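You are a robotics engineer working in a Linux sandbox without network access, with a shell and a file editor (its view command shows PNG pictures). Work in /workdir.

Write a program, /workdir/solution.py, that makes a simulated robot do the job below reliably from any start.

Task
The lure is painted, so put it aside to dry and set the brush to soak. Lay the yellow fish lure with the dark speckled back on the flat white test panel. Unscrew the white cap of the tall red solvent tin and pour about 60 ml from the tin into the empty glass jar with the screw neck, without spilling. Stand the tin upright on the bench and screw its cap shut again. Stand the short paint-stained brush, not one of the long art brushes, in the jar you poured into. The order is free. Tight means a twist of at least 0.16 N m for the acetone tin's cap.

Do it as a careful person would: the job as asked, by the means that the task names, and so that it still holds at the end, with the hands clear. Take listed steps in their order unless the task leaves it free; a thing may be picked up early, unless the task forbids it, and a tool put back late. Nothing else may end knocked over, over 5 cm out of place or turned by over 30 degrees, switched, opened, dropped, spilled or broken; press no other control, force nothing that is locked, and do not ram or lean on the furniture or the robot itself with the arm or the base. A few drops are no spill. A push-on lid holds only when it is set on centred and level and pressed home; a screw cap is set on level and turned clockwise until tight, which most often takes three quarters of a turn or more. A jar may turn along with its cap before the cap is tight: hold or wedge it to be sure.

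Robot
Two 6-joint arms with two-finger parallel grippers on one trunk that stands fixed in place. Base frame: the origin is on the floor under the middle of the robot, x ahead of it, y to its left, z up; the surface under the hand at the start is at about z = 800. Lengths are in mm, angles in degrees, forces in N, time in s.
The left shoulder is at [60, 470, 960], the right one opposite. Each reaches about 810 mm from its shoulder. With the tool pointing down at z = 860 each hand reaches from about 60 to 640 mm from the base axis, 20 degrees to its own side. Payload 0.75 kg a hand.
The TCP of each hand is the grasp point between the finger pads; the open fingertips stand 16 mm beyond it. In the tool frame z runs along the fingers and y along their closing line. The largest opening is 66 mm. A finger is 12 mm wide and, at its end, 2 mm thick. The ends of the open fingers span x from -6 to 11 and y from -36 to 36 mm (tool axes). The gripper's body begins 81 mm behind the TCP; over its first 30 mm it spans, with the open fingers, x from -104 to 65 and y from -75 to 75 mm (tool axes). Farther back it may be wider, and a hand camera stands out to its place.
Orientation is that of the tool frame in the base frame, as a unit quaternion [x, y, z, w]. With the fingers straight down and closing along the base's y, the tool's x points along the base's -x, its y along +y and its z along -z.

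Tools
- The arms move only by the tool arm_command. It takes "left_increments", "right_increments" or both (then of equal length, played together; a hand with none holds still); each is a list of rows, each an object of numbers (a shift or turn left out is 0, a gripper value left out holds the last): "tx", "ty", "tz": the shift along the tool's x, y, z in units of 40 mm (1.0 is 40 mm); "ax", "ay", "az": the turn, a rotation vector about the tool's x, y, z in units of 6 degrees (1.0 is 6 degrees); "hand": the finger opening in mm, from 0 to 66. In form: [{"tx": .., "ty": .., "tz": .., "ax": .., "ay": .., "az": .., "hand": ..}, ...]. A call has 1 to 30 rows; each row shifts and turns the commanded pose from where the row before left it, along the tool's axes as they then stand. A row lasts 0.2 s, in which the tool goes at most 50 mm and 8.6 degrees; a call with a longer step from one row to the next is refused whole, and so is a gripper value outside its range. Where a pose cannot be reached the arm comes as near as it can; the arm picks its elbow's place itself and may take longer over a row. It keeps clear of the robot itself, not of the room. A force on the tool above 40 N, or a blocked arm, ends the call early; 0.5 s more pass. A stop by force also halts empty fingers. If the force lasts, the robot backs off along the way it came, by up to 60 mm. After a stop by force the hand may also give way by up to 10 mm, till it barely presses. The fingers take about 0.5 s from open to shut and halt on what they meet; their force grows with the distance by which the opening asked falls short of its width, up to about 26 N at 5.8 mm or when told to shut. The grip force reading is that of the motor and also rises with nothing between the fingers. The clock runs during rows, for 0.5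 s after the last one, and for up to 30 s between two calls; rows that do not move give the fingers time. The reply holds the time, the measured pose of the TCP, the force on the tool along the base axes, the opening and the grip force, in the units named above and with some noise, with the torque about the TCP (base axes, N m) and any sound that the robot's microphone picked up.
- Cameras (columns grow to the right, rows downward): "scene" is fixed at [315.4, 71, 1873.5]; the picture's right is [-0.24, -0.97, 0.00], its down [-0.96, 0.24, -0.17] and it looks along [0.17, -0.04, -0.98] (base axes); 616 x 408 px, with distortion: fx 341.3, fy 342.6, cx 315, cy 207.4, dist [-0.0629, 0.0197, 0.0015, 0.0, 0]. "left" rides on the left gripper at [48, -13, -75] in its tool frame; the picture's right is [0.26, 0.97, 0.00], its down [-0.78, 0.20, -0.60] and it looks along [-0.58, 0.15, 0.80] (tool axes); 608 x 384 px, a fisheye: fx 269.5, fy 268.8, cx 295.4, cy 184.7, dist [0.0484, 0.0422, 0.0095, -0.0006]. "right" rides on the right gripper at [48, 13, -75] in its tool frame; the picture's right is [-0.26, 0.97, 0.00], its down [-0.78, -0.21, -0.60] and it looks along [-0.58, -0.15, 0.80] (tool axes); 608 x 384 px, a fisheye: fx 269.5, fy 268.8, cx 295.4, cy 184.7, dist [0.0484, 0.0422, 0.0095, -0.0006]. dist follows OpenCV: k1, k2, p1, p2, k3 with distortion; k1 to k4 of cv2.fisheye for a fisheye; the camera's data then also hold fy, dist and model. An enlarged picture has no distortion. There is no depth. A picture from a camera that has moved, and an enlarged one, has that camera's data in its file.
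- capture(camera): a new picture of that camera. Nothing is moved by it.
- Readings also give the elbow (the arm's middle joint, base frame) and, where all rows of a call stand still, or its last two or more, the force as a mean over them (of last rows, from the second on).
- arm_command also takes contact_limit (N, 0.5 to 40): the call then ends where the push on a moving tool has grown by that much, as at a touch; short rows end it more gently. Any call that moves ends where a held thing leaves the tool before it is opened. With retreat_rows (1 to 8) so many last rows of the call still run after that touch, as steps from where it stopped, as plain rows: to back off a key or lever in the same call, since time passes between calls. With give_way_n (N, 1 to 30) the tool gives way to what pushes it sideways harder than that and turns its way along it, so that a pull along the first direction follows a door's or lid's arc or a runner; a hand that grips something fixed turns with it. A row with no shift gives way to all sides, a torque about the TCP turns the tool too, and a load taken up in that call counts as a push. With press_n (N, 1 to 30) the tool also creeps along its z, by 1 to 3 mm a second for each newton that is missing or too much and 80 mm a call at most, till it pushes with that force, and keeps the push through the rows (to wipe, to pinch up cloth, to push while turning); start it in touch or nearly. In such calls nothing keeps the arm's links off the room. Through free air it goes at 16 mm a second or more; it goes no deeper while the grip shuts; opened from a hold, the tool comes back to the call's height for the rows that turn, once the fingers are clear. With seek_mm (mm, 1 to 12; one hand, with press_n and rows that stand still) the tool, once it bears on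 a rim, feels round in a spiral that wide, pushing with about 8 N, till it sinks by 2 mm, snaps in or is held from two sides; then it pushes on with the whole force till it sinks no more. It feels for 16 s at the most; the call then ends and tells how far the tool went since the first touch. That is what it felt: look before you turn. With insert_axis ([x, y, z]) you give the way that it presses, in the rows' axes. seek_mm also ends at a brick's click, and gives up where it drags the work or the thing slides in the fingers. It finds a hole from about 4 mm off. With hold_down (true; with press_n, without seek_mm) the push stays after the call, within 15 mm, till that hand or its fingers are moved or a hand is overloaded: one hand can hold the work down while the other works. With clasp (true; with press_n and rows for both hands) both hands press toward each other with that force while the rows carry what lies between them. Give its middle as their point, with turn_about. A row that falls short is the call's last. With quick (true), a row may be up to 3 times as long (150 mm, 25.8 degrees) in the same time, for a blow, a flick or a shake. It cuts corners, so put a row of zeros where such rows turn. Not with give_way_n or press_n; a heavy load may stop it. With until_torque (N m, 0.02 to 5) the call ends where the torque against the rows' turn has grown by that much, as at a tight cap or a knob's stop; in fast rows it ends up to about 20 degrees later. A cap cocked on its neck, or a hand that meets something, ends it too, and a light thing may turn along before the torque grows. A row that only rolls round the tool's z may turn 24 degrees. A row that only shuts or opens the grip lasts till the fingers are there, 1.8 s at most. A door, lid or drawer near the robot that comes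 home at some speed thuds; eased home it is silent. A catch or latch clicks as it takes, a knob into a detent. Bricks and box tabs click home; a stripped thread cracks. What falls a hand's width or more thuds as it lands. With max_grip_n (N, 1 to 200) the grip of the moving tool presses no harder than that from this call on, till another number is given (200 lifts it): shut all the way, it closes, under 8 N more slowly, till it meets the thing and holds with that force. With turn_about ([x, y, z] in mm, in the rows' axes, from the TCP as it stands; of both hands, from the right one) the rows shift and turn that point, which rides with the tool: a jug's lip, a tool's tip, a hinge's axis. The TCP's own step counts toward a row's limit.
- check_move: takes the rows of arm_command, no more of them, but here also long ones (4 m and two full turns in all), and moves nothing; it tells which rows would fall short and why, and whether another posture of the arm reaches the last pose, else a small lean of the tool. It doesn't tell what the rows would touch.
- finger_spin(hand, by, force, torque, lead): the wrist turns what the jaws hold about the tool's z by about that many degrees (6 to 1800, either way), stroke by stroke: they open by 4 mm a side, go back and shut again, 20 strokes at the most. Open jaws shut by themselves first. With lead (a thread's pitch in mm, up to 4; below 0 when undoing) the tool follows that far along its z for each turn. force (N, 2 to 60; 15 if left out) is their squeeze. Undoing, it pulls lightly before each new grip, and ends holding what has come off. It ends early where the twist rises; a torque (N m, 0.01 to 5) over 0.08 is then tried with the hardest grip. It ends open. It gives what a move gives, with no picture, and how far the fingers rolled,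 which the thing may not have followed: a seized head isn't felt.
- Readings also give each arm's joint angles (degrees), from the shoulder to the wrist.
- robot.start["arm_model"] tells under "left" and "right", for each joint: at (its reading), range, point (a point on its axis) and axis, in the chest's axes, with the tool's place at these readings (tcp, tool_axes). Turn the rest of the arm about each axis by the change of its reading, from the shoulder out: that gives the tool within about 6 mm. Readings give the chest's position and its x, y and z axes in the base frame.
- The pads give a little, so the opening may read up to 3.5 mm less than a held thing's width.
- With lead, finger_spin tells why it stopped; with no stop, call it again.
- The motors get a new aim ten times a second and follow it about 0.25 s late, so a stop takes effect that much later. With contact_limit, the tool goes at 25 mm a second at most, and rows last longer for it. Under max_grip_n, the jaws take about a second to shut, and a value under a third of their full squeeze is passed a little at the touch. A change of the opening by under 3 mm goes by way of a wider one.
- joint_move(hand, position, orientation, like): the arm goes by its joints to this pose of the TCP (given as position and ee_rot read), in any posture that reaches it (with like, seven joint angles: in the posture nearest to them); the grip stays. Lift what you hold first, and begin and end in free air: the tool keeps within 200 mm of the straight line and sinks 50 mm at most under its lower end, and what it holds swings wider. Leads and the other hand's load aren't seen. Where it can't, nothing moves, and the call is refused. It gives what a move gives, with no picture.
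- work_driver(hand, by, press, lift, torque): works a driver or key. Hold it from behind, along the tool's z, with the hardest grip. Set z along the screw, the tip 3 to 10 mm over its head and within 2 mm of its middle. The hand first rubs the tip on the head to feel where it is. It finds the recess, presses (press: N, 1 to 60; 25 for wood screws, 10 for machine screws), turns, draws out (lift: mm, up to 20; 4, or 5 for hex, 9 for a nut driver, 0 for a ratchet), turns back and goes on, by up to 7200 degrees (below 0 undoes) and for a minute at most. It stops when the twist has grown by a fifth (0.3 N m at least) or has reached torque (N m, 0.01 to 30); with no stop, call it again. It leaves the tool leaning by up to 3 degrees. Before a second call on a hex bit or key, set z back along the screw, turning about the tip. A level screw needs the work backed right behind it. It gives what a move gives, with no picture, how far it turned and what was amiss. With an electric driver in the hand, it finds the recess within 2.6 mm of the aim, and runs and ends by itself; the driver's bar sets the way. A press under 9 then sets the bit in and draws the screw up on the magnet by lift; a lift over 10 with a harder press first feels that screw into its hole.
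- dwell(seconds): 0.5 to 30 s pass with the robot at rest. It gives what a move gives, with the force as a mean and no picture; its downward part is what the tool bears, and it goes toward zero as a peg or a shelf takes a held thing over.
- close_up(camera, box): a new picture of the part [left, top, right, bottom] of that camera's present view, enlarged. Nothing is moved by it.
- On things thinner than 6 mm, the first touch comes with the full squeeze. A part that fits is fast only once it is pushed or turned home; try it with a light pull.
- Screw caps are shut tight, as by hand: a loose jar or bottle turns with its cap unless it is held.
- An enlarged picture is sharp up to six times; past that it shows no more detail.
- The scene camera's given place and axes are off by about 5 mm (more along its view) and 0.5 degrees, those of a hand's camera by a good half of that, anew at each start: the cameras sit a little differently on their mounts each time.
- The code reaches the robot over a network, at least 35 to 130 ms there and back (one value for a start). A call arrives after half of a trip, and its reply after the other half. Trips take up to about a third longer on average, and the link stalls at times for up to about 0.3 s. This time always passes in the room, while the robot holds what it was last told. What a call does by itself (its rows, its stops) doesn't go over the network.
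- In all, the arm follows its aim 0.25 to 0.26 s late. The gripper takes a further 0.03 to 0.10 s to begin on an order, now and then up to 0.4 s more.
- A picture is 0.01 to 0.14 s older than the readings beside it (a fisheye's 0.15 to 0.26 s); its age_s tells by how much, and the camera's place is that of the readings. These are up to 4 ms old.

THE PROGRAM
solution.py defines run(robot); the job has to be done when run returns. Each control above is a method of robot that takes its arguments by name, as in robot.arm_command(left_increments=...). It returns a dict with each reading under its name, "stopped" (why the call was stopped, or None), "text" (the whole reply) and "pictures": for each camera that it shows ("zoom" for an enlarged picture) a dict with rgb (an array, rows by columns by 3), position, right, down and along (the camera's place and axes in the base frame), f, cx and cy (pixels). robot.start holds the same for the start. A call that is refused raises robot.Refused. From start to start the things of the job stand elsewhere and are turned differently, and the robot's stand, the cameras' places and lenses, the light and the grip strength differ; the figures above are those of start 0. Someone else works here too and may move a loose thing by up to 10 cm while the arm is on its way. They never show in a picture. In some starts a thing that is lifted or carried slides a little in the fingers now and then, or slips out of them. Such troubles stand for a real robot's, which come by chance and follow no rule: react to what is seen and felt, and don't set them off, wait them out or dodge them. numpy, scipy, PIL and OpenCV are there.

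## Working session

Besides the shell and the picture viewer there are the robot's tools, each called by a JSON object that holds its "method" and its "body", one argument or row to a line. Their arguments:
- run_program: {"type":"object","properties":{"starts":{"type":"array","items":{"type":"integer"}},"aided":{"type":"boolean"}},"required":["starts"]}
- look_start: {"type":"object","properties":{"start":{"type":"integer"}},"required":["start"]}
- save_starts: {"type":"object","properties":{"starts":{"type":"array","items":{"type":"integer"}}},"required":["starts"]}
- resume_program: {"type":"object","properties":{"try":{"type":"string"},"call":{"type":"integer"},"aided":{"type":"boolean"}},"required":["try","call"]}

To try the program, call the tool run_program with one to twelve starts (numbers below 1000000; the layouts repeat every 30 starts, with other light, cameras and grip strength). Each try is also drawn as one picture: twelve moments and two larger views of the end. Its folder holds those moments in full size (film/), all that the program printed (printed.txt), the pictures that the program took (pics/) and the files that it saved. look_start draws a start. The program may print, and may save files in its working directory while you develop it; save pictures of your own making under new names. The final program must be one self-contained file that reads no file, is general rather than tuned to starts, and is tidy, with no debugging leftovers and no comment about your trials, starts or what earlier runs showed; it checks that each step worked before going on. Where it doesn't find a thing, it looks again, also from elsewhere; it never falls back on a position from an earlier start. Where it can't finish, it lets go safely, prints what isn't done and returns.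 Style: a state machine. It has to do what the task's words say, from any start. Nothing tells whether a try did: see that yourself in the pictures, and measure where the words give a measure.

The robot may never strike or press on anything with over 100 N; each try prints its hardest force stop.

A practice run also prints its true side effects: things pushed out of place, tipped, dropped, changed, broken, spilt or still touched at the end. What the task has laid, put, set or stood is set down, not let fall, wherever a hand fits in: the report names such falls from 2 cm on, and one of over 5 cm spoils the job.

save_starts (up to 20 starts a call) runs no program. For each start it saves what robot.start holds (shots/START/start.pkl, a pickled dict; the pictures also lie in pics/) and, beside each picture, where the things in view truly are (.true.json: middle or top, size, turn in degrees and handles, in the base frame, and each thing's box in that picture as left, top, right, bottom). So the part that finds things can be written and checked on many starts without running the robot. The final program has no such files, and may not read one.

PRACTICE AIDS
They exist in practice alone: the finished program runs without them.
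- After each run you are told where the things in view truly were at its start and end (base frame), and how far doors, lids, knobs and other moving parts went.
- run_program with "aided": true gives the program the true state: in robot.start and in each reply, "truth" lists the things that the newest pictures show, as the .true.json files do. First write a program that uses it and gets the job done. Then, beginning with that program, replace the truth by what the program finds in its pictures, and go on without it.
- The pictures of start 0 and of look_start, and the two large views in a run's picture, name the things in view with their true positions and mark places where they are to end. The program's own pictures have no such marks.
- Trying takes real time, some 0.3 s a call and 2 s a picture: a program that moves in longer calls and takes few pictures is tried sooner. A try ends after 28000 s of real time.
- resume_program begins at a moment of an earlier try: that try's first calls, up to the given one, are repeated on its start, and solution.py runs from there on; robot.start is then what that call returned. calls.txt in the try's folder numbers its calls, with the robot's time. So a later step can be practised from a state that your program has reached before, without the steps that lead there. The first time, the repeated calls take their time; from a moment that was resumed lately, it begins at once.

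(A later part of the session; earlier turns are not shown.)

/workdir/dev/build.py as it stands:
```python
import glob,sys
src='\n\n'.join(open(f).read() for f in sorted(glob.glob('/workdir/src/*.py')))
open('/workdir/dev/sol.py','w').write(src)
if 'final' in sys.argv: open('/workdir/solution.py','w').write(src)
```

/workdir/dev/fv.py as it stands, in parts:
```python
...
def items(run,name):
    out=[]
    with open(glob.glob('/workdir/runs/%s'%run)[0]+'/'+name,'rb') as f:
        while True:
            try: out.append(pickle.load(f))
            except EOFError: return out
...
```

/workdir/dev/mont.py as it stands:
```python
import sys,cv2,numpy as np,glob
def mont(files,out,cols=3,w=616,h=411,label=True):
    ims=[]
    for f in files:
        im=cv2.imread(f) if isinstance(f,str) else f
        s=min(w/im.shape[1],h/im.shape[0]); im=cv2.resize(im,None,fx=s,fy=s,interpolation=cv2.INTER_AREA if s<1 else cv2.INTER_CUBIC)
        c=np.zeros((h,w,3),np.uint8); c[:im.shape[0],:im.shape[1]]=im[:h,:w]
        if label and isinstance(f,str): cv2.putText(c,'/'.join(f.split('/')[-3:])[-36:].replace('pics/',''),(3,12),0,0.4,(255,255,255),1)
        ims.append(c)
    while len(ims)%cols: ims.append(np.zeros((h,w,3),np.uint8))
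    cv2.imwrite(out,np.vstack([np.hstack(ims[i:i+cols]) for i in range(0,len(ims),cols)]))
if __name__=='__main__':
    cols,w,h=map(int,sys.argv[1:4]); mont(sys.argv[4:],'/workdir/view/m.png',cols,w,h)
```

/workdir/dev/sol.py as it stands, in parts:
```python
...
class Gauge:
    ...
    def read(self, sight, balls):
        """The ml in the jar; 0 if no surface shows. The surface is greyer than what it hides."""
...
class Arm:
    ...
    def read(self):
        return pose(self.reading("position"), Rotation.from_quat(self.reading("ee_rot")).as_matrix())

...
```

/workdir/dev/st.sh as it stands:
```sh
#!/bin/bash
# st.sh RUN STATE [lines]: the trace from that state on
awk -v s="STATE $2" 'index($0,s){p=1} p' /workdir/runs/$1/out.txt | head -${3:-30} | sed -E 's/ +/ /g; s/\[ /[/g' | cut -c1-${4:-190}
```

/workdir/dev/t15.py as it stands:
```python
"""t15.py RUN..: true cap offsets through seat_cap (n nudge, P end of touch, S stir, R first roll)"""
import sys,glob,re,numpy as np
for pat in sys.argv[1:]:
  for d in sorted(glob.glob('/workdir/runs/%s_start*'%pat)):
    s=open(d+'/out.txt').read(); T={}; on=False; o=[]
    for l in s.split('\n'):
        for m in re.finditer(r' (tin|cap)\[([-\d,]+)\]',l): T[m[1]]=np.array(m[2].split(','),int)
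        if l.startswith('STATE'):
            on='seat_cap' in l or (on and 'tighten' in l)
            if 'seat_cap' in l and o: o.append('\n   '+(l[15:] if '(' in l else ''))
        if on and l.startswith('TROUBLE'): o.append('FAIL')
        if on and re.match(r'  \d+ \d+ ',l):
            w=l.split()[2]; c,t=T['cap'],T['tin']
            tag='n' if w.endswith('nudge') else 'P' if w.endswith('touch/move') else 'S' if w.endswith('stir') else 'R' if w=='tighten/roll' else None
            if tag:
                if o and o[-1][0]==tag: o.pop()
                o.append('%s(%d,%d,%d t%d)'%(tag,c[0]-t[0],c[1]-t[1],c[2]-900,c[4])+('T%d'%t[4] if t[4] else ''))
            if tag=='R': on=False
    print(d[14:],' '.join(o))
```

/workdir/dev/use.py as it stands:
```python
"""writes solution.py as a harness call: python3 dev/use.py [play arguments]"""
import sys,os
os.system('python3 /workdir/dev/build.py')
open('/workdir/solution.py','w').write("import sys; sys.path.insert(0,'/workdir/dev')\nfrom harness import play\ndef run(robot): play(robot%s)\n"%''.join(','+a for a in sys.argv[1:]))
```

View /workdir/runs/031_start52/film.png

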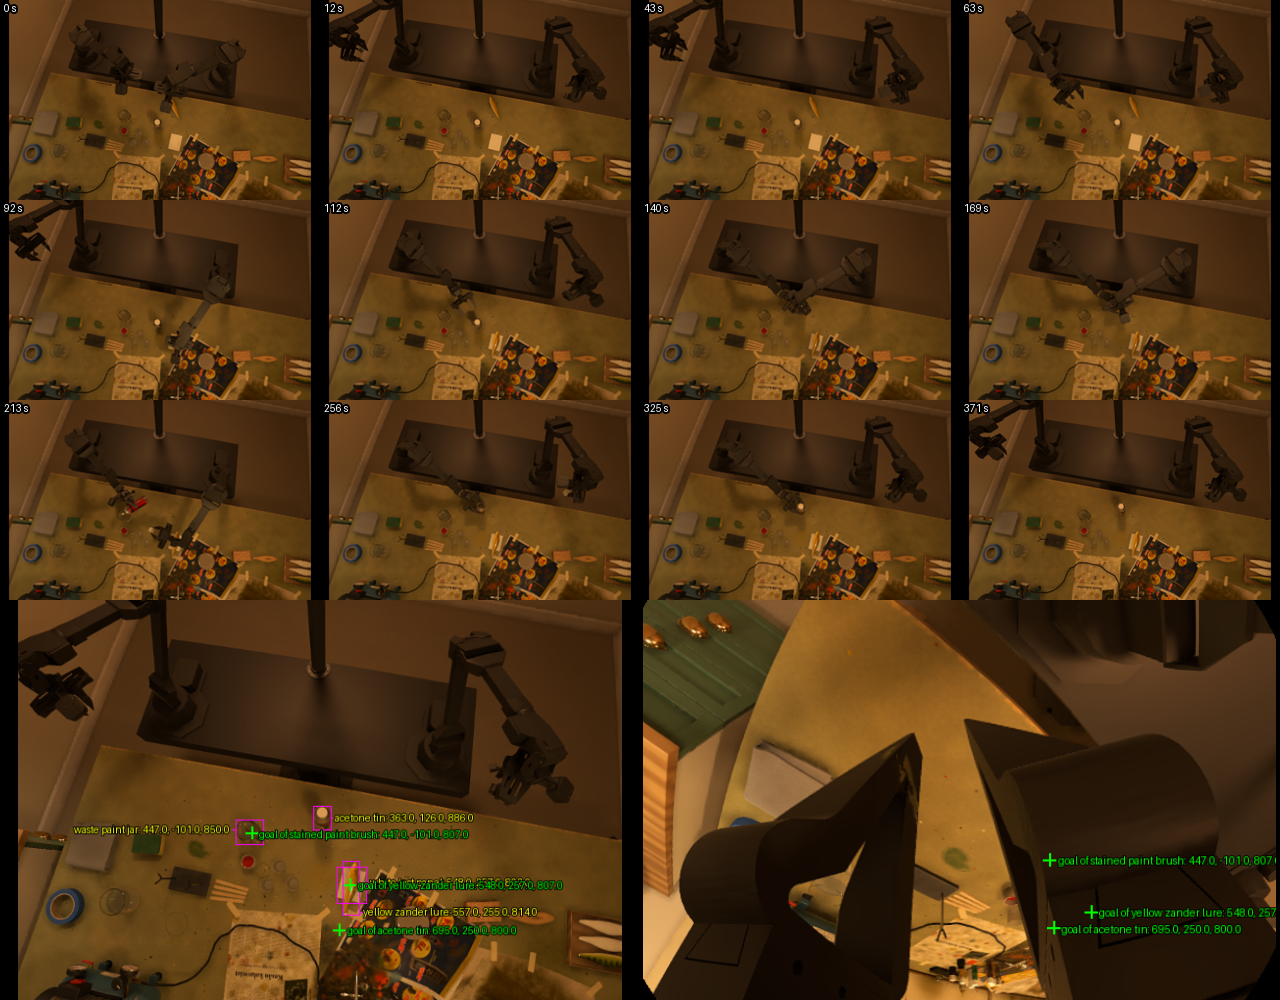

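```bash
cd /workdir; python3 dev/use.py; ls runs/031_start52 runs/031_start52/pics | head -30; tail -5 runs/031_start52/calls.txt | cut -c1-200
```

```text
runs/031_start52:
calls.txt
film
film.png
pics
printed.txt
solution.py

runs/031_start52/pics:
000_left.json
000_left.png
000_right.json
000_right.png
000_scene.json
000_scene.png
009_scene.json
009_scene.png
010_zoom.json
010_zoom.png
011_zoom.json
011_zoom.png
012_zoom.json
012_zoom.png
013_zoom.json
013_zoom.png
014_zoom.json
014_zoom.png
015_zoom.json
015_zoom.png
016_zoom.json
229 361.4 s arm_command
230 362.6 s arm_command
231 365.6 s arm_command
232 371.1 s arm_command
233 371.1 s close_up
```

{"method": "run_program", "body": {
  "starts": [43,44,45,47,48,50,54,26,27,28,29,5],
  "aided": true
}}

```text
start 43: the program ran to its end; ended at 432 s after 258 calls; force stops 0; side effects: none; picture: runs/032_start43/film.png
truly, at the start (base frame, mm): yellow zander lure middle [317.0, 168.0, 810.0], turned 167.0 degrees; white test panel middle [492.0, 195.0, 802.0], turned -160.0 degrees; acetone tin middle [254.0, -27.0, 886.0], turned -98.0 degrees; waste paint jar middle [464.0, -361.0, 850.0], turned -125.0 degrees; painting bench top top [695.0, 200.0, 800.0], turned -90.0 degrees; stained paint brush middle [265.0, -180.0, 803.0], turned 56.0 degrees; acetone tin's cap middle [254.0, -27.0, 965.0], turned -98.0 degrees; china pot of red paint middle [540.0, -140.0, 815.0], turned -90.0 degrees; plastic mixing cup middle [535.0, -35.0, 821.0], turned -90.0 degrees; plastic mixing cup middle [600.0, -60.0, 821.0], turned -90.0 degrees; plastic mixing cup middle [580.0, 20.0, 821.0], turned -90.0 degrees; clean stirring stick middle [625.0, -180.0, 801.0], turned -94.0 degrees
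truly, at the end (base frame, mm): yellow zander lure middle [498.0, 198.0, 814.0], turned 21.0 degrees; white test panel middle [491.0, 196.0, 802.0], turned -160.0 degrees; acetone tin middle [336.0, 98.0, 886.0], turned -128.0 degrees; waste paint jar middle [464.0, -361.0, 850.0], turned -125.0 degrees; painting bench top top [695.0, 200.0, 800.0], turned -90.0 degrees; stained paint brush middle [474.0, -358.0, 860.0], turned 180.0 degrees; sponge middle [550.0, -490.0, 816.0]
pour: joint_move was refused: it found no way there; nothing moved
The jar holds about 56 ml.

start 44: the program ran to its end; ended at 378 s after 238 calls; force stops 0; side effects: none; picture: runs/032_start44/film.png
truly, at the start (base frame, mm): yellow zander lure middle [449.0, 224.0, 810.0], turned -176.0 degrees; white test panel middle [463.0, 327.0, 802.0], turned 98.0 degrees; acetone tin middle [251.0, 127.0, 886.0], turned -89.0 degrees; waste paint jar middle [376.0, -147.0, 850.0], turned 7.0 degrees; painting bench top top [695.0, 350.0, 800.0], turned -90.0 degrees; stained paint brush middle [303.0, -41.0, 803.0], turned -44.0 degrees; acetone tin's cap middle [251.0, 127.0, 965.0], turned -89.0 degrees; plastic mixing cup middle [535.0, 115.0, 821.0], turned -90.0 degrees; plastic mixing cup middle [580.0, 170.0, 821.0], turned -90.0 degrees; sponge middle [550.0, -340.0, 816.0]
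truly, at the end (base frame, mm): yellow zander lure middle [461.0, 330.0, 814.0], turned 97.0 degrees; white test panel middle [461.0, 326.0, 802.0], turned 98.0 degrees; acetone tin middle [322.0, 144.0, 886.0], turned -122.0 degrees; waste paint jar middle [376.0, -147.0, 850.0], turned 7.0 degrees; painting bench top top [695.0, 350.0, 800.0], turned -90.0 degrees; stained paint brush middle [378.0, -145.0, 863.0], turned -167.0 degrees; rinsing tub's lid middle [623.0, 551.0, 887.0], turned -90.0 degrees; acetone tin's cap middle [322.0, 144.0, 965.0], turned 96.0 degrees
The jar holds about 62 ml.

start 45: the program ran to its end; ended at 374 s after 236 calls; force stops 0; side effects: none; picture: runs/032_start45/film.png
truly, at the start (base frame, mm): yellow zander lure middle [348.0, 210.0, 810.0], turned -87.0 degrees; white test panel middle [552.0, 164.0, 802.0], turned -26.0 degrees; acetone tin middle [438.0, -10.0, 886.0], turned -40.0 degrees; waste paint jar middle [379.0, -285.0, 850.0], turned -133.0 degrees; painting bench top top [695.0, 250.0, 800.0], turned -90.0 degrees; stained paint brush middle [335.0, -169.0, 803.0], turned 14.0 degrees; acetone tin's cap middle [438.0, -10.0, 965.0], turned -40.0 degrees; plastic mixing cup middle [535.0, 15.0, 821.0], turned -90.0 degrees; china pot of red paint middle [540.0, -90.0, 815.0], turned -90.0 degrees; plastic mixing cup middle [580.0, 70.0, 821.0], turned -90.0 degrees; plastic mixing cup middle [600.0, -10.0, 821.0], turned -90.0 degrees
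truly, at the end (base frame, mm): yellow zander lure middle [561.0, 160.0, 814.0], turned -26.0 degrees; white test panel middle [552.0, 164.0, 802.0], turned -26.0 degrees; acetone tin middle [421.0, 162.0, 886.0], turned -39.0 degrees; waste paint jar middle [379.0, -285.0, 850.0], turned -133.0 degrees; painting bench top top [695.0, 250.0, 800.0], turned -90.0 degrees; stained paint brush middle [390.0, -280.0, 861.0], turned 178.0 degrees; sponge middle [550.0, -440.0, 816.0]
The jar holds about 59 ml.

start 47: the program ran to its end; ended at 381 s after 235 calls; force stops 0; side effects: none; picture: runs/032_start47/film.png
truly, at the start (base frame, mm): yellow zander lure middle [511.0, 289.0, 810.0], turned -95.0 degrees; white test panel middle [676.0, 282.0, 802.0], turned -21.0 degrees; acetone tin middle [373.0, 134.0, 886.0], turned -12.0 degrees; waste paint jar middle [431.0, -133.0, 850.0], turned -85.0 degrees; painting bench top top [745.0, 300.0, 800.0], turned -90.0 degrees; stained paint brush middle [391.0, -34.0, 803.0], turned -33.0 degrees; acetone tin's cap middle [373.0, 134.0, 965.0], turned -12.0 degrees; china pot of red paint middle [590.0, -40.0, 815.0], turned -90.0 degrees; plastic mixing cup middle [585.0, 65.0, 821.0], turned -90.0 degrees
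truly, at the end (base frame, mm): yellow zander lure middle [681.0, 274.0, 814.0], turned -33.0 degrees; white test panel middle [676.0, 282.0, 802.0], turned -21.0 degrees; acetone tin middle [374.0, 138.0, 886.0], turned -14.0 degrees; waste paint jar middle [431.0, -133.0, 850.0], turned -85.0 degrees; painting bench top top [745.0, 300.0, 800.0], turned -90.0 degrees; stained paint brush middle [431.0, -131.0, 863.0], turned -170.0 degrees
The jar holds about 58 ml.

start 48: the program ran to its end; ended at 370 s after 229 calls; force stops 0; side effects: none; picture: runs/032_start48/film.png
truly, at the start (base frame, mm): yellow zander lure middle [366.0, 347.0, 810.0], turned -151.0 degrees; white test panel middle [650.0, 293.0, 803.0], turned -91.0 degrees; acetone tin middle [292.0, 214.0, 886.0], turned 15.0 degrees; waste paint jar middle [502.0, -181.0, 850.0], turned -84.0 degrees; painting bench top top [695.0, 350.0, 800.0], turned -90.0 degrees; stained paint brush middle [281.0, -207.0, 803.0], turned 109.0 degrees; acetone tin's cap middle [292.0, 214.0, 965.0], turned 15.0 degrees; plastic mixing cup middle [535.0, 115.0, 821.0], turned -90.0 degrees; plastic mixing cup middle [580.0, 170.0, 821.0], turned -90.0 degrees; sponge middle [550.0, -340.0, 816.0]
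truly, at the end (base frame, mm): yellow zander lure middle [658.0, 287.0, 815.0], turned -43.0 degrees; white test panel middle [650.0, 293.0, 803.0], turned -91.0 degrees; acetone tin middle [319.0, 82.0, 886.0], turned 15.0 degrees; waste paint jar middle [502.0, -181.0, 850.0], turned -84.0 degrees; painting bench top top [695.0, 350.0, 800.0], turned -90.0 degrees; stained paint brush middle [500.0, -178.0, 863.0], turned -180.0 degrees
The jar holds about 66 ml.

start 50: the program ran to its end; ended at 376 s after 240 calls; force stops 0; side effects: none; picture: runs/032_start50/film.png
truly, at the start (base frame, mm): yellow zander lure middle [348.0, 260.0, 810.0], turned 19.0 degrees; white test panel middle [544.0, 165.0, 802.0], turned -105.0 degrees; acetone tin middle [387.0, 40.0, 886.0], turned 11.0 degrees; waste paint jar middle [469.0, -173.0, 850.0], turned -178.0 degrees; painting bench top top [695.0, 250.0, 800.0], turned -90.0 degrees; stained paint brush middle [276.0, -182.0, 803.0], turned -38.0 degrees; acetone tin's cap middle [387.0, 40.0, 965.0], turned 11.0 degrees; plastic mixing cup middle [535.0, 15.0, 821.0], turned -90.0 degrees; china pot of red paint middle [540.0, -90.0, 815.0], turned -90.0 degrees; plastic mixing cup middle [580.0, 70.0, 821.0], turned -90.0 degrees; plastic mixing cup middle [600.0, -10.0, 821.0], turned -90.0 degrees
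truly, at the end (base frame, mm): yellow zander lure middle [556.0, 169.0, 814.0], turned 16.0 degrees; white test panel middle [544.0, 164.0, 802.0], turned -105.0 degrees; acetone tin middle [381.0, 143.0, 886.0], turned 15.0 degrees; waste paint jar middle [469.0, -173.0, 850.0], turned -178.0 degrees; painting bench top top [695.0, 250.0, 800.0], turned -90.0 degrees; stained paint brush middle [477.0, -166.0, 860.0], turned -162.0 degrees
The jar holds about 58 ml.

start 54: the program ran to its end; ended at 376 s after 237 calls; force stops 0; side effects: none; picture: runs/032_start54/film.png
truly, at the start (base frame, mm): yellow zander lure middle [400.0, 225.0, 810.0], turned 10.0 degrees; white test panel middle [612.0, 189.0, 802.0], turned -167.0 degrees; acetone tin middle [449.0, 94.0, 886.0], turned 152.0 degrees; waste paint jar middle [437.0, -234.0, 850.0], turned -72.0 degrees; painting bench top top [695.0, 250.0, 800.0], turned -90.0 degrees; stained paint brush middle [250.0, -188.0, 803.0], turned -106.0 degrees; acetone tin's cap middle [449.0, 94.0, 965.0], turned 152.0 degrees; china pot of red paint middle [540.0, -90.0, 815.0], turned -90.0 degrees; plastic mixing cup middle [535.0, 15.0, 821.0], turned -90.0 degrees; plastic mixing cup middle [580.0, 70.0, 821.0], turned -90.0 degrees; plastic mixing cup middle [600.0, -10.0, 821.0], turned -90.0 degrees
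truly, at the end (base frame, mm): yellow zander lure middle [623.0, 189.0, 814.0], turned -4.0 degrees; white test panel middle [612.0, 189.0, 802.0], turned -167.0 degrees; acetone tin middle [386.0, 161.0, 886.0], turned 162.0 degrees; waste paint jar middle [437.0, -234.0, 850.0], turned -72.0 degrees; painting bench top top [695.0, 250.0, 800.0], turned -90.0 degrees; stained paint brush middle [438.0, -234.0, 863.0], turned -152.0 degrees; acetone tin's cap middle [386.0, 161.0, 965.0], turned -90.0 degrees; sponge middle [550.0, -440.0, 816.0]
The jar holds about 60 ml.

start 26: the program ran to its end; ended at 375 s after 238 calls; force stops 0; side effects: none; picture: runs/032_start26/film.png
truly, at the start (base frame, mm): yellow zander lure middle [376.0, 155.0, 810.0], turned 63.0 degrees; white test panel middle [510.0, 263.0, 802.0], turned 158.0 degrees; acetone tin middle [382.0, 5.0, 886.0], turned 68.0 degrees; waste paint jar middle [488.0, -161.0, 850.0], turned -6.0 degrees; painting bench top top [745.0, 250.0, 800.0], turned -90.0 degrees; stained paint brush middle [315.0, -214.0, 803.0], turned 71.0 degrees; acetone tin's cap middle [382.0, 5.0, 965.0], turned 68.0 degrees; plastic mixing cup middle [585.0, 15.0, 821.0], turned -90.0 degrees; plastic mixing cup middle [630.0, 70.0, 821.0], turned -90.0 degrees; china pot of red paint middle [590.0, -90.0, 815.0], turned -90.0 degrees
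truly, at the end (base frame, mm): yellow zander lure middle [500.0, 265.0, 814.0], turned 157.0 degrees; white test panel middle [510.0, 263.0, 802.0], turned 158.0 degrees; acetone tin middle [320.0, 223.0, 886.0], turned 80.0 degrees; waste paint jar middle [488.0, -161.0, 850.0], turned -6.0 degrees; painting bench top top [745.0, 250.0, 800.0], turned -90.0 degrees; stained paint brush middle [481.0, -155.0, 863.0], turned -165.0 degrees; acetone tin's cap middle [320.0, 223.0, 965.0], turned 115.0 degrees
The jar holds about 64 ml.

start 27: the program ran to its end; ended at 391 s after 243 calls; force stops 0; side effects: none; picture: runs/032_start27/film.png
truly, at the start (base frame, mm): yellow zander lure middle [365.0, 245.0, 810.0], turned -156.0 degrees; white test panel middle [587.0, 170.0, 802.0], turned -20.0 degrees; acetone tin middle [340.0, -14.0, 886.0], turned -11.0 degrees; waste paint jar middle [448.0, -314.0, 850.0], turned 138.0 degrees; painting bench top top [695.0, 250.0, 800.0], turned -90.0 degrees; stained paint brush middle [299.0, -190.0, 803.0], turned -93.0 degrees; acetone tin's cap middle [340.0, -14.0, 965.0], turned -11.0 degrees; china pot of red paint middle [540.0, -90.0, 815.0], turned -90.0 degrees; plastic mixing cup middle [535.0, 15.0, 821.0], turned -90.0 degrees; plastic mixing cup middle [580.0, 70.0, 821.0], turned -90.0 degrees; clean stirring stick middle [625.0, -130.0, 801.0], turned -94.0 degrees; plastic mixing cup middle [600.0, -10.0, 821.0], turned -90.0 degrees; airbrush stand middle [640.0, -270.0, 867.0], turned -90.0 degrees
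truly, at the end (base frame, mm): yellow zander lure middle [592.0, 167.0, 814.0], turned -20.0 degrees; white test panel middle [587.0, 171.0, 802.0], turned -20.0 degrees; acetone tin middle [371.0, 126.0, 886.0], turned -7.0 degrees; waste paint jar middle [448.0, -314.0, 850.0], turned 138.0 degrees; painting bench top top [695.0, 250.0, 800.0], turned -90.0 degrees; stained paint brush middle [452.0, -310.0, 863.0], turned -177.0 degrees; sponge middle [550.0, -440.0, 816.0]
The jar holds about 66 ml.

start 28: the program ran to its end; ended at 601 s after 393 calls; force stops 0; side effects: none; picture: runs/032_start28/film.png
truly, at the start (base frame, mm): yellow zander lure middle [318.0, 228.0, 810.0], turned 75.0 degrees; white test panel middle [467.0, 124.0, 802.0], turned 67.0 degrees; acetone tin middle [407.0, -55.0, 886.0], turned -17.0 degrees; waste paint jar middle [517.0, -281.0, 850.0], turned 129.0 degrees; painting bench top top [695.0, 250.0, 800.0], turned -90.0 degrees; stained paint brush middle [291.0, -114.0, 803.0], turned 166.0 degrees; acetone tin's cap middle [407.0, -55.0, 965.0], turned -17.0 degrees; plastic mixing cup middle [535.0, 15.0, 821.0], turned -90.0 degrees; china pot of red paint middle [540.0, -90.0, 815.0], turned -90.0 degrees; plastic mixing cup middle [580.0, 70.0, 821.0], turned -90.0 degrees
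truly, at the end (base frame, mm): yellow zander lure middle [470.0, 135.0, 814.0], turned 67.0 degrees; white test panel middle [467.0, 124.0, 802.0], turned 67.0 degrees; acetone tin middle [344.0, 103.0, 886.0], turned -11.0 degrees; waste paint jar middle [517.0, -281.0, 850.0], turned 129.0 degrees; painting bench top top [695.0, 250.0, 800.0], turned -90.0 degrees; stained paint brush middle [517.0, -276.0, 863.0], turned -172.0 degrees; sponge middle [550.0, -440.0, 816.0]
The cap has jammed before it was down.
The cap has jammed before it was down.
The jar holds about 74 ml.

start 29: the program ran to its end; ended at 395 s after 251 calls; force stops 0; side effects: none; picture: runs/032_start29/film.png
truly, at the start (base frame, mm): yellow zander lure middle [388.0, 98.0, 810.0], turned -159.0 degrees; white test panel middle [610.0, 166.0, 802.0], turned -101.0 degrees; acetone tin middle [450.0, -117.0, 886.0], turned 95.0 degrees; waste paint jar middle [519.0, -204.0, 850.0], turned -103.0 degrees; painting bench top top [695.0, 250.0, 800.0], turned -90.0 degrees; stained paint brush middle [338.0, -192.0, 803.0], turned -151.0 degrees; acetone tin's cap middle [450.0, -117.0, 965.0], turned 95.0 degrees; china pot of red paint middle [540.0, -90.0, 815.0], turned -90.0 degrees; plastic mixing cup middle [535.0, 15.0, 821.0], turned -90.0 degrees; plastic mixing cup middle [580.0, 70.0, 821.0], turned -90.0 degrees; plastic mixing cup middle [600.0, -10.0, 821.0], turned -90.0 degrees; clean stirring stick middle [625.0, -130.0, 801.0], turned -94.0 degrees
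truly, at the end (base frame, mm): yellow zander lure middle [605.0, 174.0, 814.0], turned 114.0 degrees; white test panel middle [610.0, 166.0, 802.0], turned -101.0 degrees; acetone tin middle [363.0, 165.0, 886.0], turned 139.0 degrees; waste paint jar middle [519.0, -204.0, 850.0], turned -103.0 degrees; painting bench top top [695.0, 250.0, 800.0], turned -90.0 degrees; stained paint brush middle [519.0, -203.0, 863.0], turned -141.0 degrees; acetone tin's cap middle [363.0, 165.0, 965.0], turned 1.0 degrees
The jar holds about 66 ml.

start 5: the program ran to its end; ended at 385 s after 235 calls; force stops 0; side effects: none; picture: runs/032_start5/film.png
truly, at the start (base frame, mm): yellow zander lure middle [362.0, 143.0, 810.0], turned -151.0 degrees; white test panel middle [624.0, 169.0, 803.0], turned -17.0 degrees; acetone tin middle [428.0, -72.0, 886.0], turned 71.0 degrees; waste paint jar middle [501.0, -291.0, 850.0], turned -34.0 degrees; painting bench top top [695.0, 250.0, 800.0], turned -90.0 degrees; stained paint brush middle [267.0, -311.0, 803.0], turned 58.0 degrees; acetone tin's cap middle [428.0, -72.0, 965.0], turned 71.0 degrees; china pot of red paint middle [540.0, -90.0, 815.0], turned -90.0 degrees; plastic mixing cup middle [535.0, 15.0, 821.0], turned -90.0 degrees; plastic mixing cup middle [580.0, 70.0, 821.0], turned -90.0 degrees; plastic mixing cup middle [600.0, -10.0, 821.0], turned -90.0 degrees; clean stirring stick middle [625.0, -130.0, 801.0], turned -94.0 degrees
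truly, at the end (base frame, mm): yellow zander lure middle [633.0, 167.0, 814.0], turned -17.0 degrees; white test panel middle [624.0, 169.0, 803.0], turned -17.0 degrees; acetone tin middle [322.0, 223.0, 886.0], turned 93.0 degrees; waste paint jar middle [501.0, -291.0, 850.0], turned -34.0 degrees; painting bench top top [695.0, 250.0, 800.0], turned -90.0 degrees; stained paint brush middle [513.0, -285.0, 861.0], turned -173.0 degrees; acetone tin's cap middle [322.0, 223.0, 965.0], turned -53.0 degrees
The jar holds about 65 ml.
```

```bash
cd /workdir; python3 dev/sm.py 032 | grep -v SLID; python3 dev/t15.py 032
```

```text
5 done 5 ml 24@87 39@88 50@88 49@89 63@89 65@86 | lure [9, -2, 11] cap [0, 0, 79] tilt 0 brush [12, 6, 11] 72
26 done 5 ml 18@87 34@88 43@89 52@90 48@90 63@91 64@87 | lure [-10, 2, 12] cap [0, 0, 79] tilt 0 brush [-7, 6, 13] 90
27 done 5 ml 20@87 35@88 47@89 57@90 56@85 63@90 66@86 | lure [5, -4, 12] cap [0, 0, 79] tilt 0 brush [4, 4, 13] 90
28 done 5 ml 25@87 33@88 46@89 56@90 52@86 67@90 74@86 | lure [3, 11, 12] cap [0, 0, 79] tilt 0 brush [0, 5, 13] 90
29 done 5 ml 19@87 31@88 46@90 55@90 56@90 70@91 66@86 | lure [-5, 8, 12] cap [0, 0, 79] tilt 0 brush [0, 1, 13] 90
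43 done 5 ml 26@87 39@88 46@88 52@89 59@89 56@85 | lure [7, 2, 12] cap [0, 0, 79] tilt 0 brush [10, 3, 10] 70
     REFUSED joint_move pour/go/jump it found no way there; nothing moved
     TROUBLE pour joint_move was refused: it found no way there; nothing moved
44 done 5 ml 14@87 35@88 35@88 50@90 60@90 62@87 | lure [0, 4, 12] cap [0, 0, 79] tilt 0 brush [2, 2, 13] 90
45 done 5 ml 12@85 29@87 44@88 50@88 53@89 58@89 59@85 | lure [9, -4, 12] cap [0, 0, 79] tilt 0 brush [11, 5, 11] 72
47 done 5 ml 25@87 31@87 44@89 54@89 59@89 58@85 | lure [5, -8, 12] cap [0, 0, 79] tilt 0 brush [0, 2, 13] 90
48 done 5 ml 18@87 32@88 52@90 48@85 58@90 66@86 | lure [8, -6, 12] cap [0, 0, 79] tilt 0 brush [-2, 3, 13] 90
50 done 5 ml 20@87 36@89 46@89 50@89 61@90 58@86 | lure [12, 5, 12] cap [0, 0, 79] tilt 0 brush [8, 7, 10] 70
54 done 5 ml 18@87 32@89 46@90 49@90 58@90 60@86 | lure [11, 0, 12] cap [0, 0, 79] tilt 0 brush [1, 0, 13] 90
032_start26 n(-1,-1,88 t0) P(0,-2,81 t0) S(0,0,75 t2)T1 P(-1,0,75 t1) R(-1,0,71 t0)
032_start27 n(0,0,86 t0)T1 P(0,-1,71 t1)T1 R(0,-1,69 t0)T1
032_start28 n(0,-1,88 t0) P(0,0,70 t0) R(0,0,69 t0) 
    n(0,1,86 t1) P(-1,1,81 t1) S(-1,1,81 t1) P(-1,1,81 t1) S(0,2,77 t1)T1 P(-1,1,71 t1)T1 R(0,-1,69 t1)T1 
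    n(0,0,87 t0) P(0,0,70 t0) R(0,-1,69 t1)
032_start29 n(0,-1,86 t1) P(-1,-2,81 t1) S(-1,-1,81 t1) P(-1,-2,81 t1) S(-1,1,77 t1) P(0,0,71 t1) R(0,-1,69 t1)T1
032_start43 n(-1,0,86 t1) P(0,-1,71 t0) R(0,-1,69 t1)T1
032_start44 n(1,-2,88 t0)T1 P(1,-2,82 t1)T1 S(-1,-1,76 t1)T1 P(0,-1,71 t1)T1 R(0,0,69 t0)
032_start45 n(1,0,83 t1) P(1,0,82 t1) S(1,0,77 t0) P(1,-1,72 t0) R(1,-1,69 t1)T1
032_start47 n(-1,1,84 t0) P(-2,0,81 t0) S(-2,1,81 t1) P(-1,1,81 t2) S(-1,0,79 t2) P(0,0,71 t0) R(0,-1,69 t0)
032_start48 n(-1,-1,88 t0)T1 P(0,-1,71 t0) R(-1,0,69 t0)
032_start5 n(0,-1,89 t0) P(1,-1,81 t1) S(0,-1,76 t2) P(0,-1,72 t2) R(1,0,69 t1)T1
032_start50 n(-1,1,82 t1) P(-1,1,81 t0) S(0,1,80 t0) P(0,0,70 t0) R(0,0,68 t0)
032_start54 n(-1,-2,86 t0)T1 P(-1,-1,81 t1) S(-2,1,78 t0)T1 P(-1,-1,75 t1)T1 R(0,0,70 t0)T1
```

```bash
cd /workdir; dev/st.sh 032_start28 tighten 40 190 | sed 's/q\[[-0-9 ]* \([-0-9]*\)\]/\1/' | grep -v ' look '; grep -A14 'STATE pour' runs/032_start43/out.txt | head -12| sed -E 's/ +/ /g' | cut -c1-170; for s in 28 27 48 29 26 5; do grep -e GAUGE -e level/move runs/032_start$s/out.txt | tail -18 | awk '/level/{t=$2; if (match($0,/tin\[[^]]*\]/)) {n=split(substr($0,RSTART+4,RLENGTH-5),a,","); tt=a[5]}} /GAUGE/{printf "%s%s@%s(%s) ",t,$2,$5,tt}'; echo; done; python3 dev/lev2.py 032_start28:-6: 032_start27:-5: 032_start48:-5:
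```

```text
STATE tighten call 182 t 280.5 cpu 21
 183 287 tighten/roll l p[342.9 102.1 976.6] e1.7 -11 w29.4 F10/9 M0.02/0.03 tin[346,105,886,-6,0]e[6,0,0] cap[346,105,969,115,0]e[4,2,0] 
 184 293 tighten/roll l p[342.6 102.9 974.7] e1.0 -166 w29.4 F8/8 M0.07/-0.02 tin[347,104,886,-6,0]e[6,-1,1] cap[347,104,967,-39,0]e[3,1,0] 
 185 294 release/ease l p[342.7 102.9 974.7] e0.7 -166 w29.4 F10/6 M0.01/0.03 
 186 295 grip_cap/release/grip l p[343.8 102.1 974.6] e1.0 -166 w50.6 F8/3 M-0.02/-0.05 tin[347,105,886,-6,0]e[6,0,0] cap[347,105,967,-39,0]e[2,3,0] 
 187 296 grip_cap/move l p[344. 102.8 980.9] e1.8 -166 w50.6 F8/-8 M0.01/-0.03 
 188 300 tighten/grip_cap/roll l p[344.3 103.2 985.2] e2.8 165 w50.6 F5/-5 M0.04/0.01 
 189 300 tighten/grip_cap l p[344.4 103.1 985.5] e3.1 165 w50.6 F5/-4 M-0.05/-0.01 
 fit tighten/grip_cap/cap_top 0.77 0.96 [343.5 103.1 975.7] d [-0.3 1. -0.9 0. 0. 0. ]
 191 302 settle/nudge l p[344.2 103.1 974.9] e0.5 166 w50.6 F7/7 M-0.05/-0.01 
 192 303 grip_cap/clasp/grip l p[343.3 102.7 974.3] e1.0 166 w29.4 F8/2 M-0.05/-0.01 
 193 304 grip_cap/ease l p[343.5 102.5 974.2] e0.6 166 w29.4 F11/10 M0.08/-0.06 
 194 309 tighten/roll l p[343.2 102.4 973. ] e2.1 46 w29.4 F9/-5 M-0.03/-0.08 tin[347,105,886,-7,0]e[6,0,0] cap[347,105,966,-159,0]e[3,3,1] row 22 (left hand): the torque gr
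 195 310 grip_cap/release/ease/jump l p[343.2 102.3 973. ] e0.8 46 w29.4 F15/6 M-0.01/0.05 
 196 311 grip_cap/release/grip l p[343.5 102.1 972.8] e0.6 46 w49.6 F9/2 M0.02/-0.01 
 197 312 grip_cap/move l p[343.7 102.2 979.3] e1.5 46 w49.6 F9/-8 M-0.01/0.00 
 198 312 tighten/grip_cap/roll l p[343.8 102.1 979.8] e1.0 46 w49.6 F7/-7 M-0.01/0.01 tin[347,104,886,-7,0]e[6,-1,0] 
 199 313 tighten/grip_cap l p[343.8 102. 980.5] e0.4 46 w49.6 F7/-7 M0.00/0.00 
 fit tighten/grip_cap/cap_top 0.80 0.98 [341.5 102.6 980.3] d [-2. 0.5 5.4 0. 0. 0. ]
 201 315 settle/nudge l p[341.6 102.4 981.3] e1.1 46 w49.6 F7/-5 M-0.04/-0.02 
 202 316 settle/nudge l p[340.4 102.1 981.4] e1.5 47 w49.6 F19/2 M-0.03/0.02 cap[347,104,966,-159,0] 
 203 317 settle/nudge l p[340. 103.2 979.2] e1.1 47 w49.6 F5/4 M0.04/0.00 
 204 318 grip_cap/clasp/grip l p[340.1 103.1 979.1] e1.1 47 w29.8 F4/3 M0.04/-0.05 tin[347,105,886,-7,0]e[6,0,0] cap[347,105,966,-159,0] 
 205 319 grip_cap/ease l p[339.9 103.1 979.1] e0.6 47 w29.8 F9/2 M0.00/-0.11 
 206 320 tighten/roll l p[339.8 102.5 979. ] e0.4 45 w29.8 F6/-2 M-0.09/0.02 tin[346,104,886,-8,0]e[6,-1,0] cap[346,104,966,-160,0]e[5,2,-5] row 3 (left hand): the torque gr
STATE uncap call 206 t 320.4 cpu 22
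 207 321 grip_cap/release/ease/jump l p[339.7 102.6 979. ] e0.6 45 w29.8 F8/3 M0.00/0.11 
 208 322 grip_cap/release/grip l p[339.9 102.4 979. ] e0.4 45 w49.9 F8/2 M-0.02/-0.01 
 209 323 grip_cap/move l p[339.1 103.2 985.6] e1.8 45 w49.9 F8/-8 M0.03/0.01 
 210 326 uncap/grip_cap/roll l p[339.3 103.4 989.6] e2.9 -165 w49.9 F7/-4 M0.02/0.00 
 211 326 uncap/grip_cap l p[339.3 103.4 989.9] e3.1 -166 w49.9 F7/-4 M0.01/0.00 
 fit uncap/grip_cap/cap_top 0.86 0.99 [344.7 101.4 978.4] d [4.8 -1. -2.6 0. 0. 0. ]
 213 328 settle/nudge l p[344.9 100.2 978.3] e1.3 -166 w49.9 F6/5 M0.01/0.06 
 214 329 grip_cap/clasp/grip l p[345.1 100.1 977.4] e1.2 -166 w29.4 F8/7 M-0.03/-0.05 cap[346,104,965,-160,0] 
 215 330 grip_cap/ease l p[345.5 99.9 977.4] e0.1 -166 w29.4 F9/2 M-0.02/0.12 cap[347,104,966,-160,0]e[2,3,-3] 
 216 336 uncap/roll l p[343.2 100. 980.9] e2.2 82 w29.4 F18/-13 M-0.07/-0.05 tin[349,103,886,-9,1]e[6,-1,0] cap[349,104,969,88,1]e[5,4,-3] 
 217 339 uncap/roll l p[343.9 100.2 982.1] e2.0 166 w29.4 F15/-11 M-0.05/-0.05 tin[347,104,887,-8,1]e[6,-1,1] cap[346,105,970,171,1]e[2,4,-4] 
STATE pour call 102 t 182.7 cpu 17
 103 188 park/go l p[ 231.2 558.5 1109.3] e2.2 q[-28 -31 109 1 102 166] w29.4 F12/6 M0.00/0.00 cap[225,558,1100,-93,1]e[-6,-1,-1] 
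 search jar ['0.93', '0.00', '0.00', '0.00'] [ 468.5 -359.9] 0 err [4.5 1.1]
 105 194 pour/carry r p[ 451. -263. 914.8] e1.9 q[ 37 18 142 27 -64 -9] w47.2 F17/-12 M0.06/0.18 tin[439,-264,917,-170,1]e[-5,0,0] cap[224,558,1099,-93,0]e[-6,-1,-2] 
 106 201 pour/go l p[ 629.2 339.5 1072.4] e503.5 q[ 19 13 91 -49 25 108] w29.4 F18/-2 M0.26/0.14 tin[439,-266,918,-170,1]e[-4,-1,1] cap[633,340,1068,108,62]e[-3,0,-1] 
 107 204 pour/go l p[ 595.1 90.9 1012.1] e269.3 q[ 35 28 85 -56 0 78] w29.4 F17/7 M0.07/0.09 tin[439,-266,918,-171,1]e[-4,0,0] cap[599,86,1011,56,68]e[-2,0,2] 
REFUSED joint_move pour/go/jump it found no way there; nothing moved
TROUBLE pour joint_move was refused: it found no way there; nothing moved
STATE stand_tin call 107 t 203.9 cpu 17
 108 211 park/go l p[ 193.3 607. 1103.1] e60.1 q[-18 -39 120 -26 95 87] w29.4 F9/-9 M-0.07/0.08 tin[438,-266,919,-171,1]e[-5,0,0] cap[188,611,1095,-178,27]e[-5,0,-1] 
 109 213 park/go l p[ 52.5 534.3 1148.4] e183.4 q[-49 -51 112 -16 126 80] w29.4 F10/-10 M0.03/0.06 cap[45,535,1139,-149,15]e[-6,0,-2] 
 110 214 stand_tin/park/go/jump l p[ 228.3 559.5 1109.5] e1.8 q[-28 -31 110 1 102 78] w29.4 F13/-9 M0.03/0.05 cap[224,560,1100,179,0]e[-4,0,-2] 
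218[0.0,@84.0(84) 219[0.0,@85.7(86) 221[25.0,@87.1(87) 223[32.8,@87.5(88) 224[46.2,@89.0(89) 226[56.4,@89.5(90) 229[52.5,@85.5(86) 231[67.3,@90.3(90) 234[74.4,@86.1(86) 
223[0.0,@84.0(84) 225[14.5,@85.5(86) 227[19.7,@87.1(87) 228[34.9,@88.3(89) 230[47.2,@89.4(90) 232[56.8,@89.7(90) 235[55.7,@85.4(85) 237[63.1,@89.8(90) 240[66.3,@85.9(86) 
206[0.0,@82.4(82) 208[0.0,@84.0(84) 210[0.0,@85.3(85) 212[18.3,@87.0(87) 214[32.1,@88.4(88) 215[52.5,@89.6(89) 218[48.3,@85.3(85) 221[57.8,@90.4(90) 224[66.3,@86.0(86) 
226[0.0,@84.1(84) 227[0.0,@85.5(85) 229[18.7,@87.3(87) 231[31.0,@88.4(88) 233[46.5,@89.7(90) 234[55.0,@90.1(90) 236[56.4,@90.3(90) 237[69.5,@90.6(91) 240[65.6,@86.4(86) 
210[0.0,@84.0(84) 212[0.0,@85.5(85) 214[18.0,@87.1(87) 216[33.5,@88.3(88) 217[43.4,@89.4(89) 219[51.5,@89.9(90) 220[48.3,@90.0(90) 222[63.1,@91.1(91) 224[64.2,@87.0(87) 
224[0.0,@82.4(83) 226[0.0,@83.9(85) 228[0.0,@85.3(86) 230[23.6,@86.8(87) 231[38.8,@88.0(89) 233[49.7,@88.1(89) 234[48.7,@88.8(89) 236[62.8,@89.3(90) 239[64.9,@85.8(86) Traceback (most recent call last):
  File "/workdir/dev/lev2.py", line 18, in <module>
    for v in [V[int(i)] for i in idx or [-1]]:
                ~~~^^^
ValueError: invalid literal for int() with base 10: ''
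```

```bash
cd /workdir; cat > dev/t19.py <<'E'
import sys,glob,re,numpy as np
from scipy.optimize import least_squares
S=[]
for p in sys.argv[1:]:
  for d in sorted(glob.glob('/workdir/runs/%s_start*'%p)):
    g=[(float(a),float(b)) for a,b in re.findall(r'GAUGE \[([-\d.]+), [-\d.]+\] tilt ([\d.]+)',open(d+'/out.txt').read())]
    k=[i for i in range(1,len(g)) if g[i][1]<g[i-1][1]-2][0]
    S.append((d[14:],g[:k],g[k][0]))
def pred(x,g):
    w,G,c,o=x; est=0; t0=0
    for r,t in g:
        est=r if est<5 else (1-w)*(est+G*(t-t0)+c)+w*r
        t0=t
    return est+o
print('raw',np.std([g[-1][0]-v for d,g,v in S]),np.mean([g[-1][0]-v for d,g,v in S]))
r=least_squares(lambda x:[pred(x,g)-v for d,g,v in S],[.4,8,2,0]); print(r.x,r.fun.std(),r.fun.round())
for x in ([.3,9,2,0],[.4,9,2,0],[.3,8,3,0],[.35,8,2.5,0]):
    e=np.array([pred(x,g)-v for d,g,v in S]); print(x,e.mean().round(1),e.std().round(1))
t=np.array([g[-1][1] for d,g,v in S]); v=np.array([v for d,g,v in S]); p=np.polyfit(t-90,v,1); print(p,np.std(v-np.polyval(p,t-90)))
E
python3 dev/t19.py 026 032; python3 - <<'E'
import sys,glob; sys.path.insert(0,'/workdir/dev')
from fv import items
from collections import Counter
import re
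C=Counter()
for d in glob.glob('/workdir/runs/032_start*')+glob.glob('/workdir/runs/026_start*'):
  for n,k,r,i in items(d.split('/')[-1],'log.pkl'):
    for l in r['text'].split('\n'):
        if not l.startswith(('left_','right_','chest','t:')) and 'joints allow' not in l and 'times;' not in l and 'torque grew' not in l and 'it sank' not in l and l.strip(): print(d[14:],i,l[:300]) if C[re.sub(r'[-\d.]+','',l)]<4 else 0; C[re.sub(r'[-\d.]+','',l)]+=1
print([(k[:40],v) for k,v in C.items()])
E
cat > dev/t20.py <<'E'
import sys,glob,pickle; sys.path.insert(0,'/workdir/dev')
from fv import *
D=[]
for d in sorted(glob.glob('/workdir/runs/032_start*')+glob.glob('/workdir/runs/026_start*')):
    run=d.split('/')[-1]; V={v['n']:v for v in items(run,'views.pkl')}
    D.append((run,[(f,V[f['n']]['truth']) for f in items(run,'fits.pkl') if f['who'].endswith('cap_top')]))
pickle.dump(D,open('runs/captops.pkl','wb'))
E
python3 dev/t20.py;  python3 dev/fv.py 032_start28 190 200 212 032_start5 $(grep 'look.*cap_top' runs/032_start5/out.txt | awk '{print $1}' | head -3)
```

```text
raw 2.53596012389785 1.3124999999999993
[ 0.37378896  8.67869997  5.58838305 -3.76017127] 2.1000775146923094 [-0.  0. -0. -2.  0.  5. -2.  1.  2.  1.  0. -0.  0. -0.  2.  0.  3. -5.
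 -1. -0. -1. -4.  2. -2.]
[0.3, 9, 2, 0] -1.2 2.2
[0.4, 9, 2, 0] -0.8 2.2
[0.3, 8, 3, 0] -0.7 2.1
[0.35, 8, 2.5, 0] -1.3 2.1
[ 3.19487909 58.56927454] 4.044316209059574
032_start28 7 taken
032_start28 17 taken
032_start28 19 taken
032_start28 21 taken
032_start29 104 left hand out of reach, approached as far as the arm can: row 29 (row 29: the arm can't take that pose from this posture; short by 4.0 mm and 1.0 degrees)
032_start43 107 left hand out of reach, approached as far as the arm can: row 10 (row 10: the arm can't take that pose from this posture; short by 8.0 mm and 2.0 degrees)
032_start43 109 left hand out of reach, approached as far as the arm can: row 10 (row 10: joint 5 at its end (1 is at the shoulder); short by 9.0 mm and 2.0 degrees)
026_start15 164 the left tool went since the first touch: [0.7, 0.6, -10.7]
026_start24 163 the left tool went since the first touch: [4.9, -0.9, -7.1]
026_start13 163 the left tool went since the first touch: [-1.2, 1.4, -9.0]
026_start13 174 the left tool went since the first touch: [-1.0, -4.9, -7.2]
026_start14 158 heard: thud
026_start14 313 stopped in row 12 (right hand): the held thing left the tool; the commanded pose is now the measured one
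026_start22 208 stops so far: 1, the hardest at 43 N
026_start22 208 stopped in row 1 (right hand): the force on the tool passed its limit at 43 N (the readings are from after the stop) (hand on the robot's body); the commanded pose is now the measured one
026_start22 209 stops so far: 1, the hardest at 43 N
026_start22 210 stops so far: 1, the hardest at 43 N
026_start22 211 stops so far: 1, the hardest at 43 N
026_start23 147 left hand out of reach, approached as far as the arm can: row 15 (row 15: the arm can't take that pose from this posture; short by 23.0 mm and 4.0 degrees)
[('taken', 651), ('left hand out of reach, approached as fa', 3), ('left hand out of reach, approached as fa', 1), ('the left tool went since the first touch', 7), ('heard: thud', 1), ('stopped in row  (right hand): the held t', 1), ('stops so far: , the hardest at  N', 48), ('stopped in row  (right hand): the force ', 1)]
```

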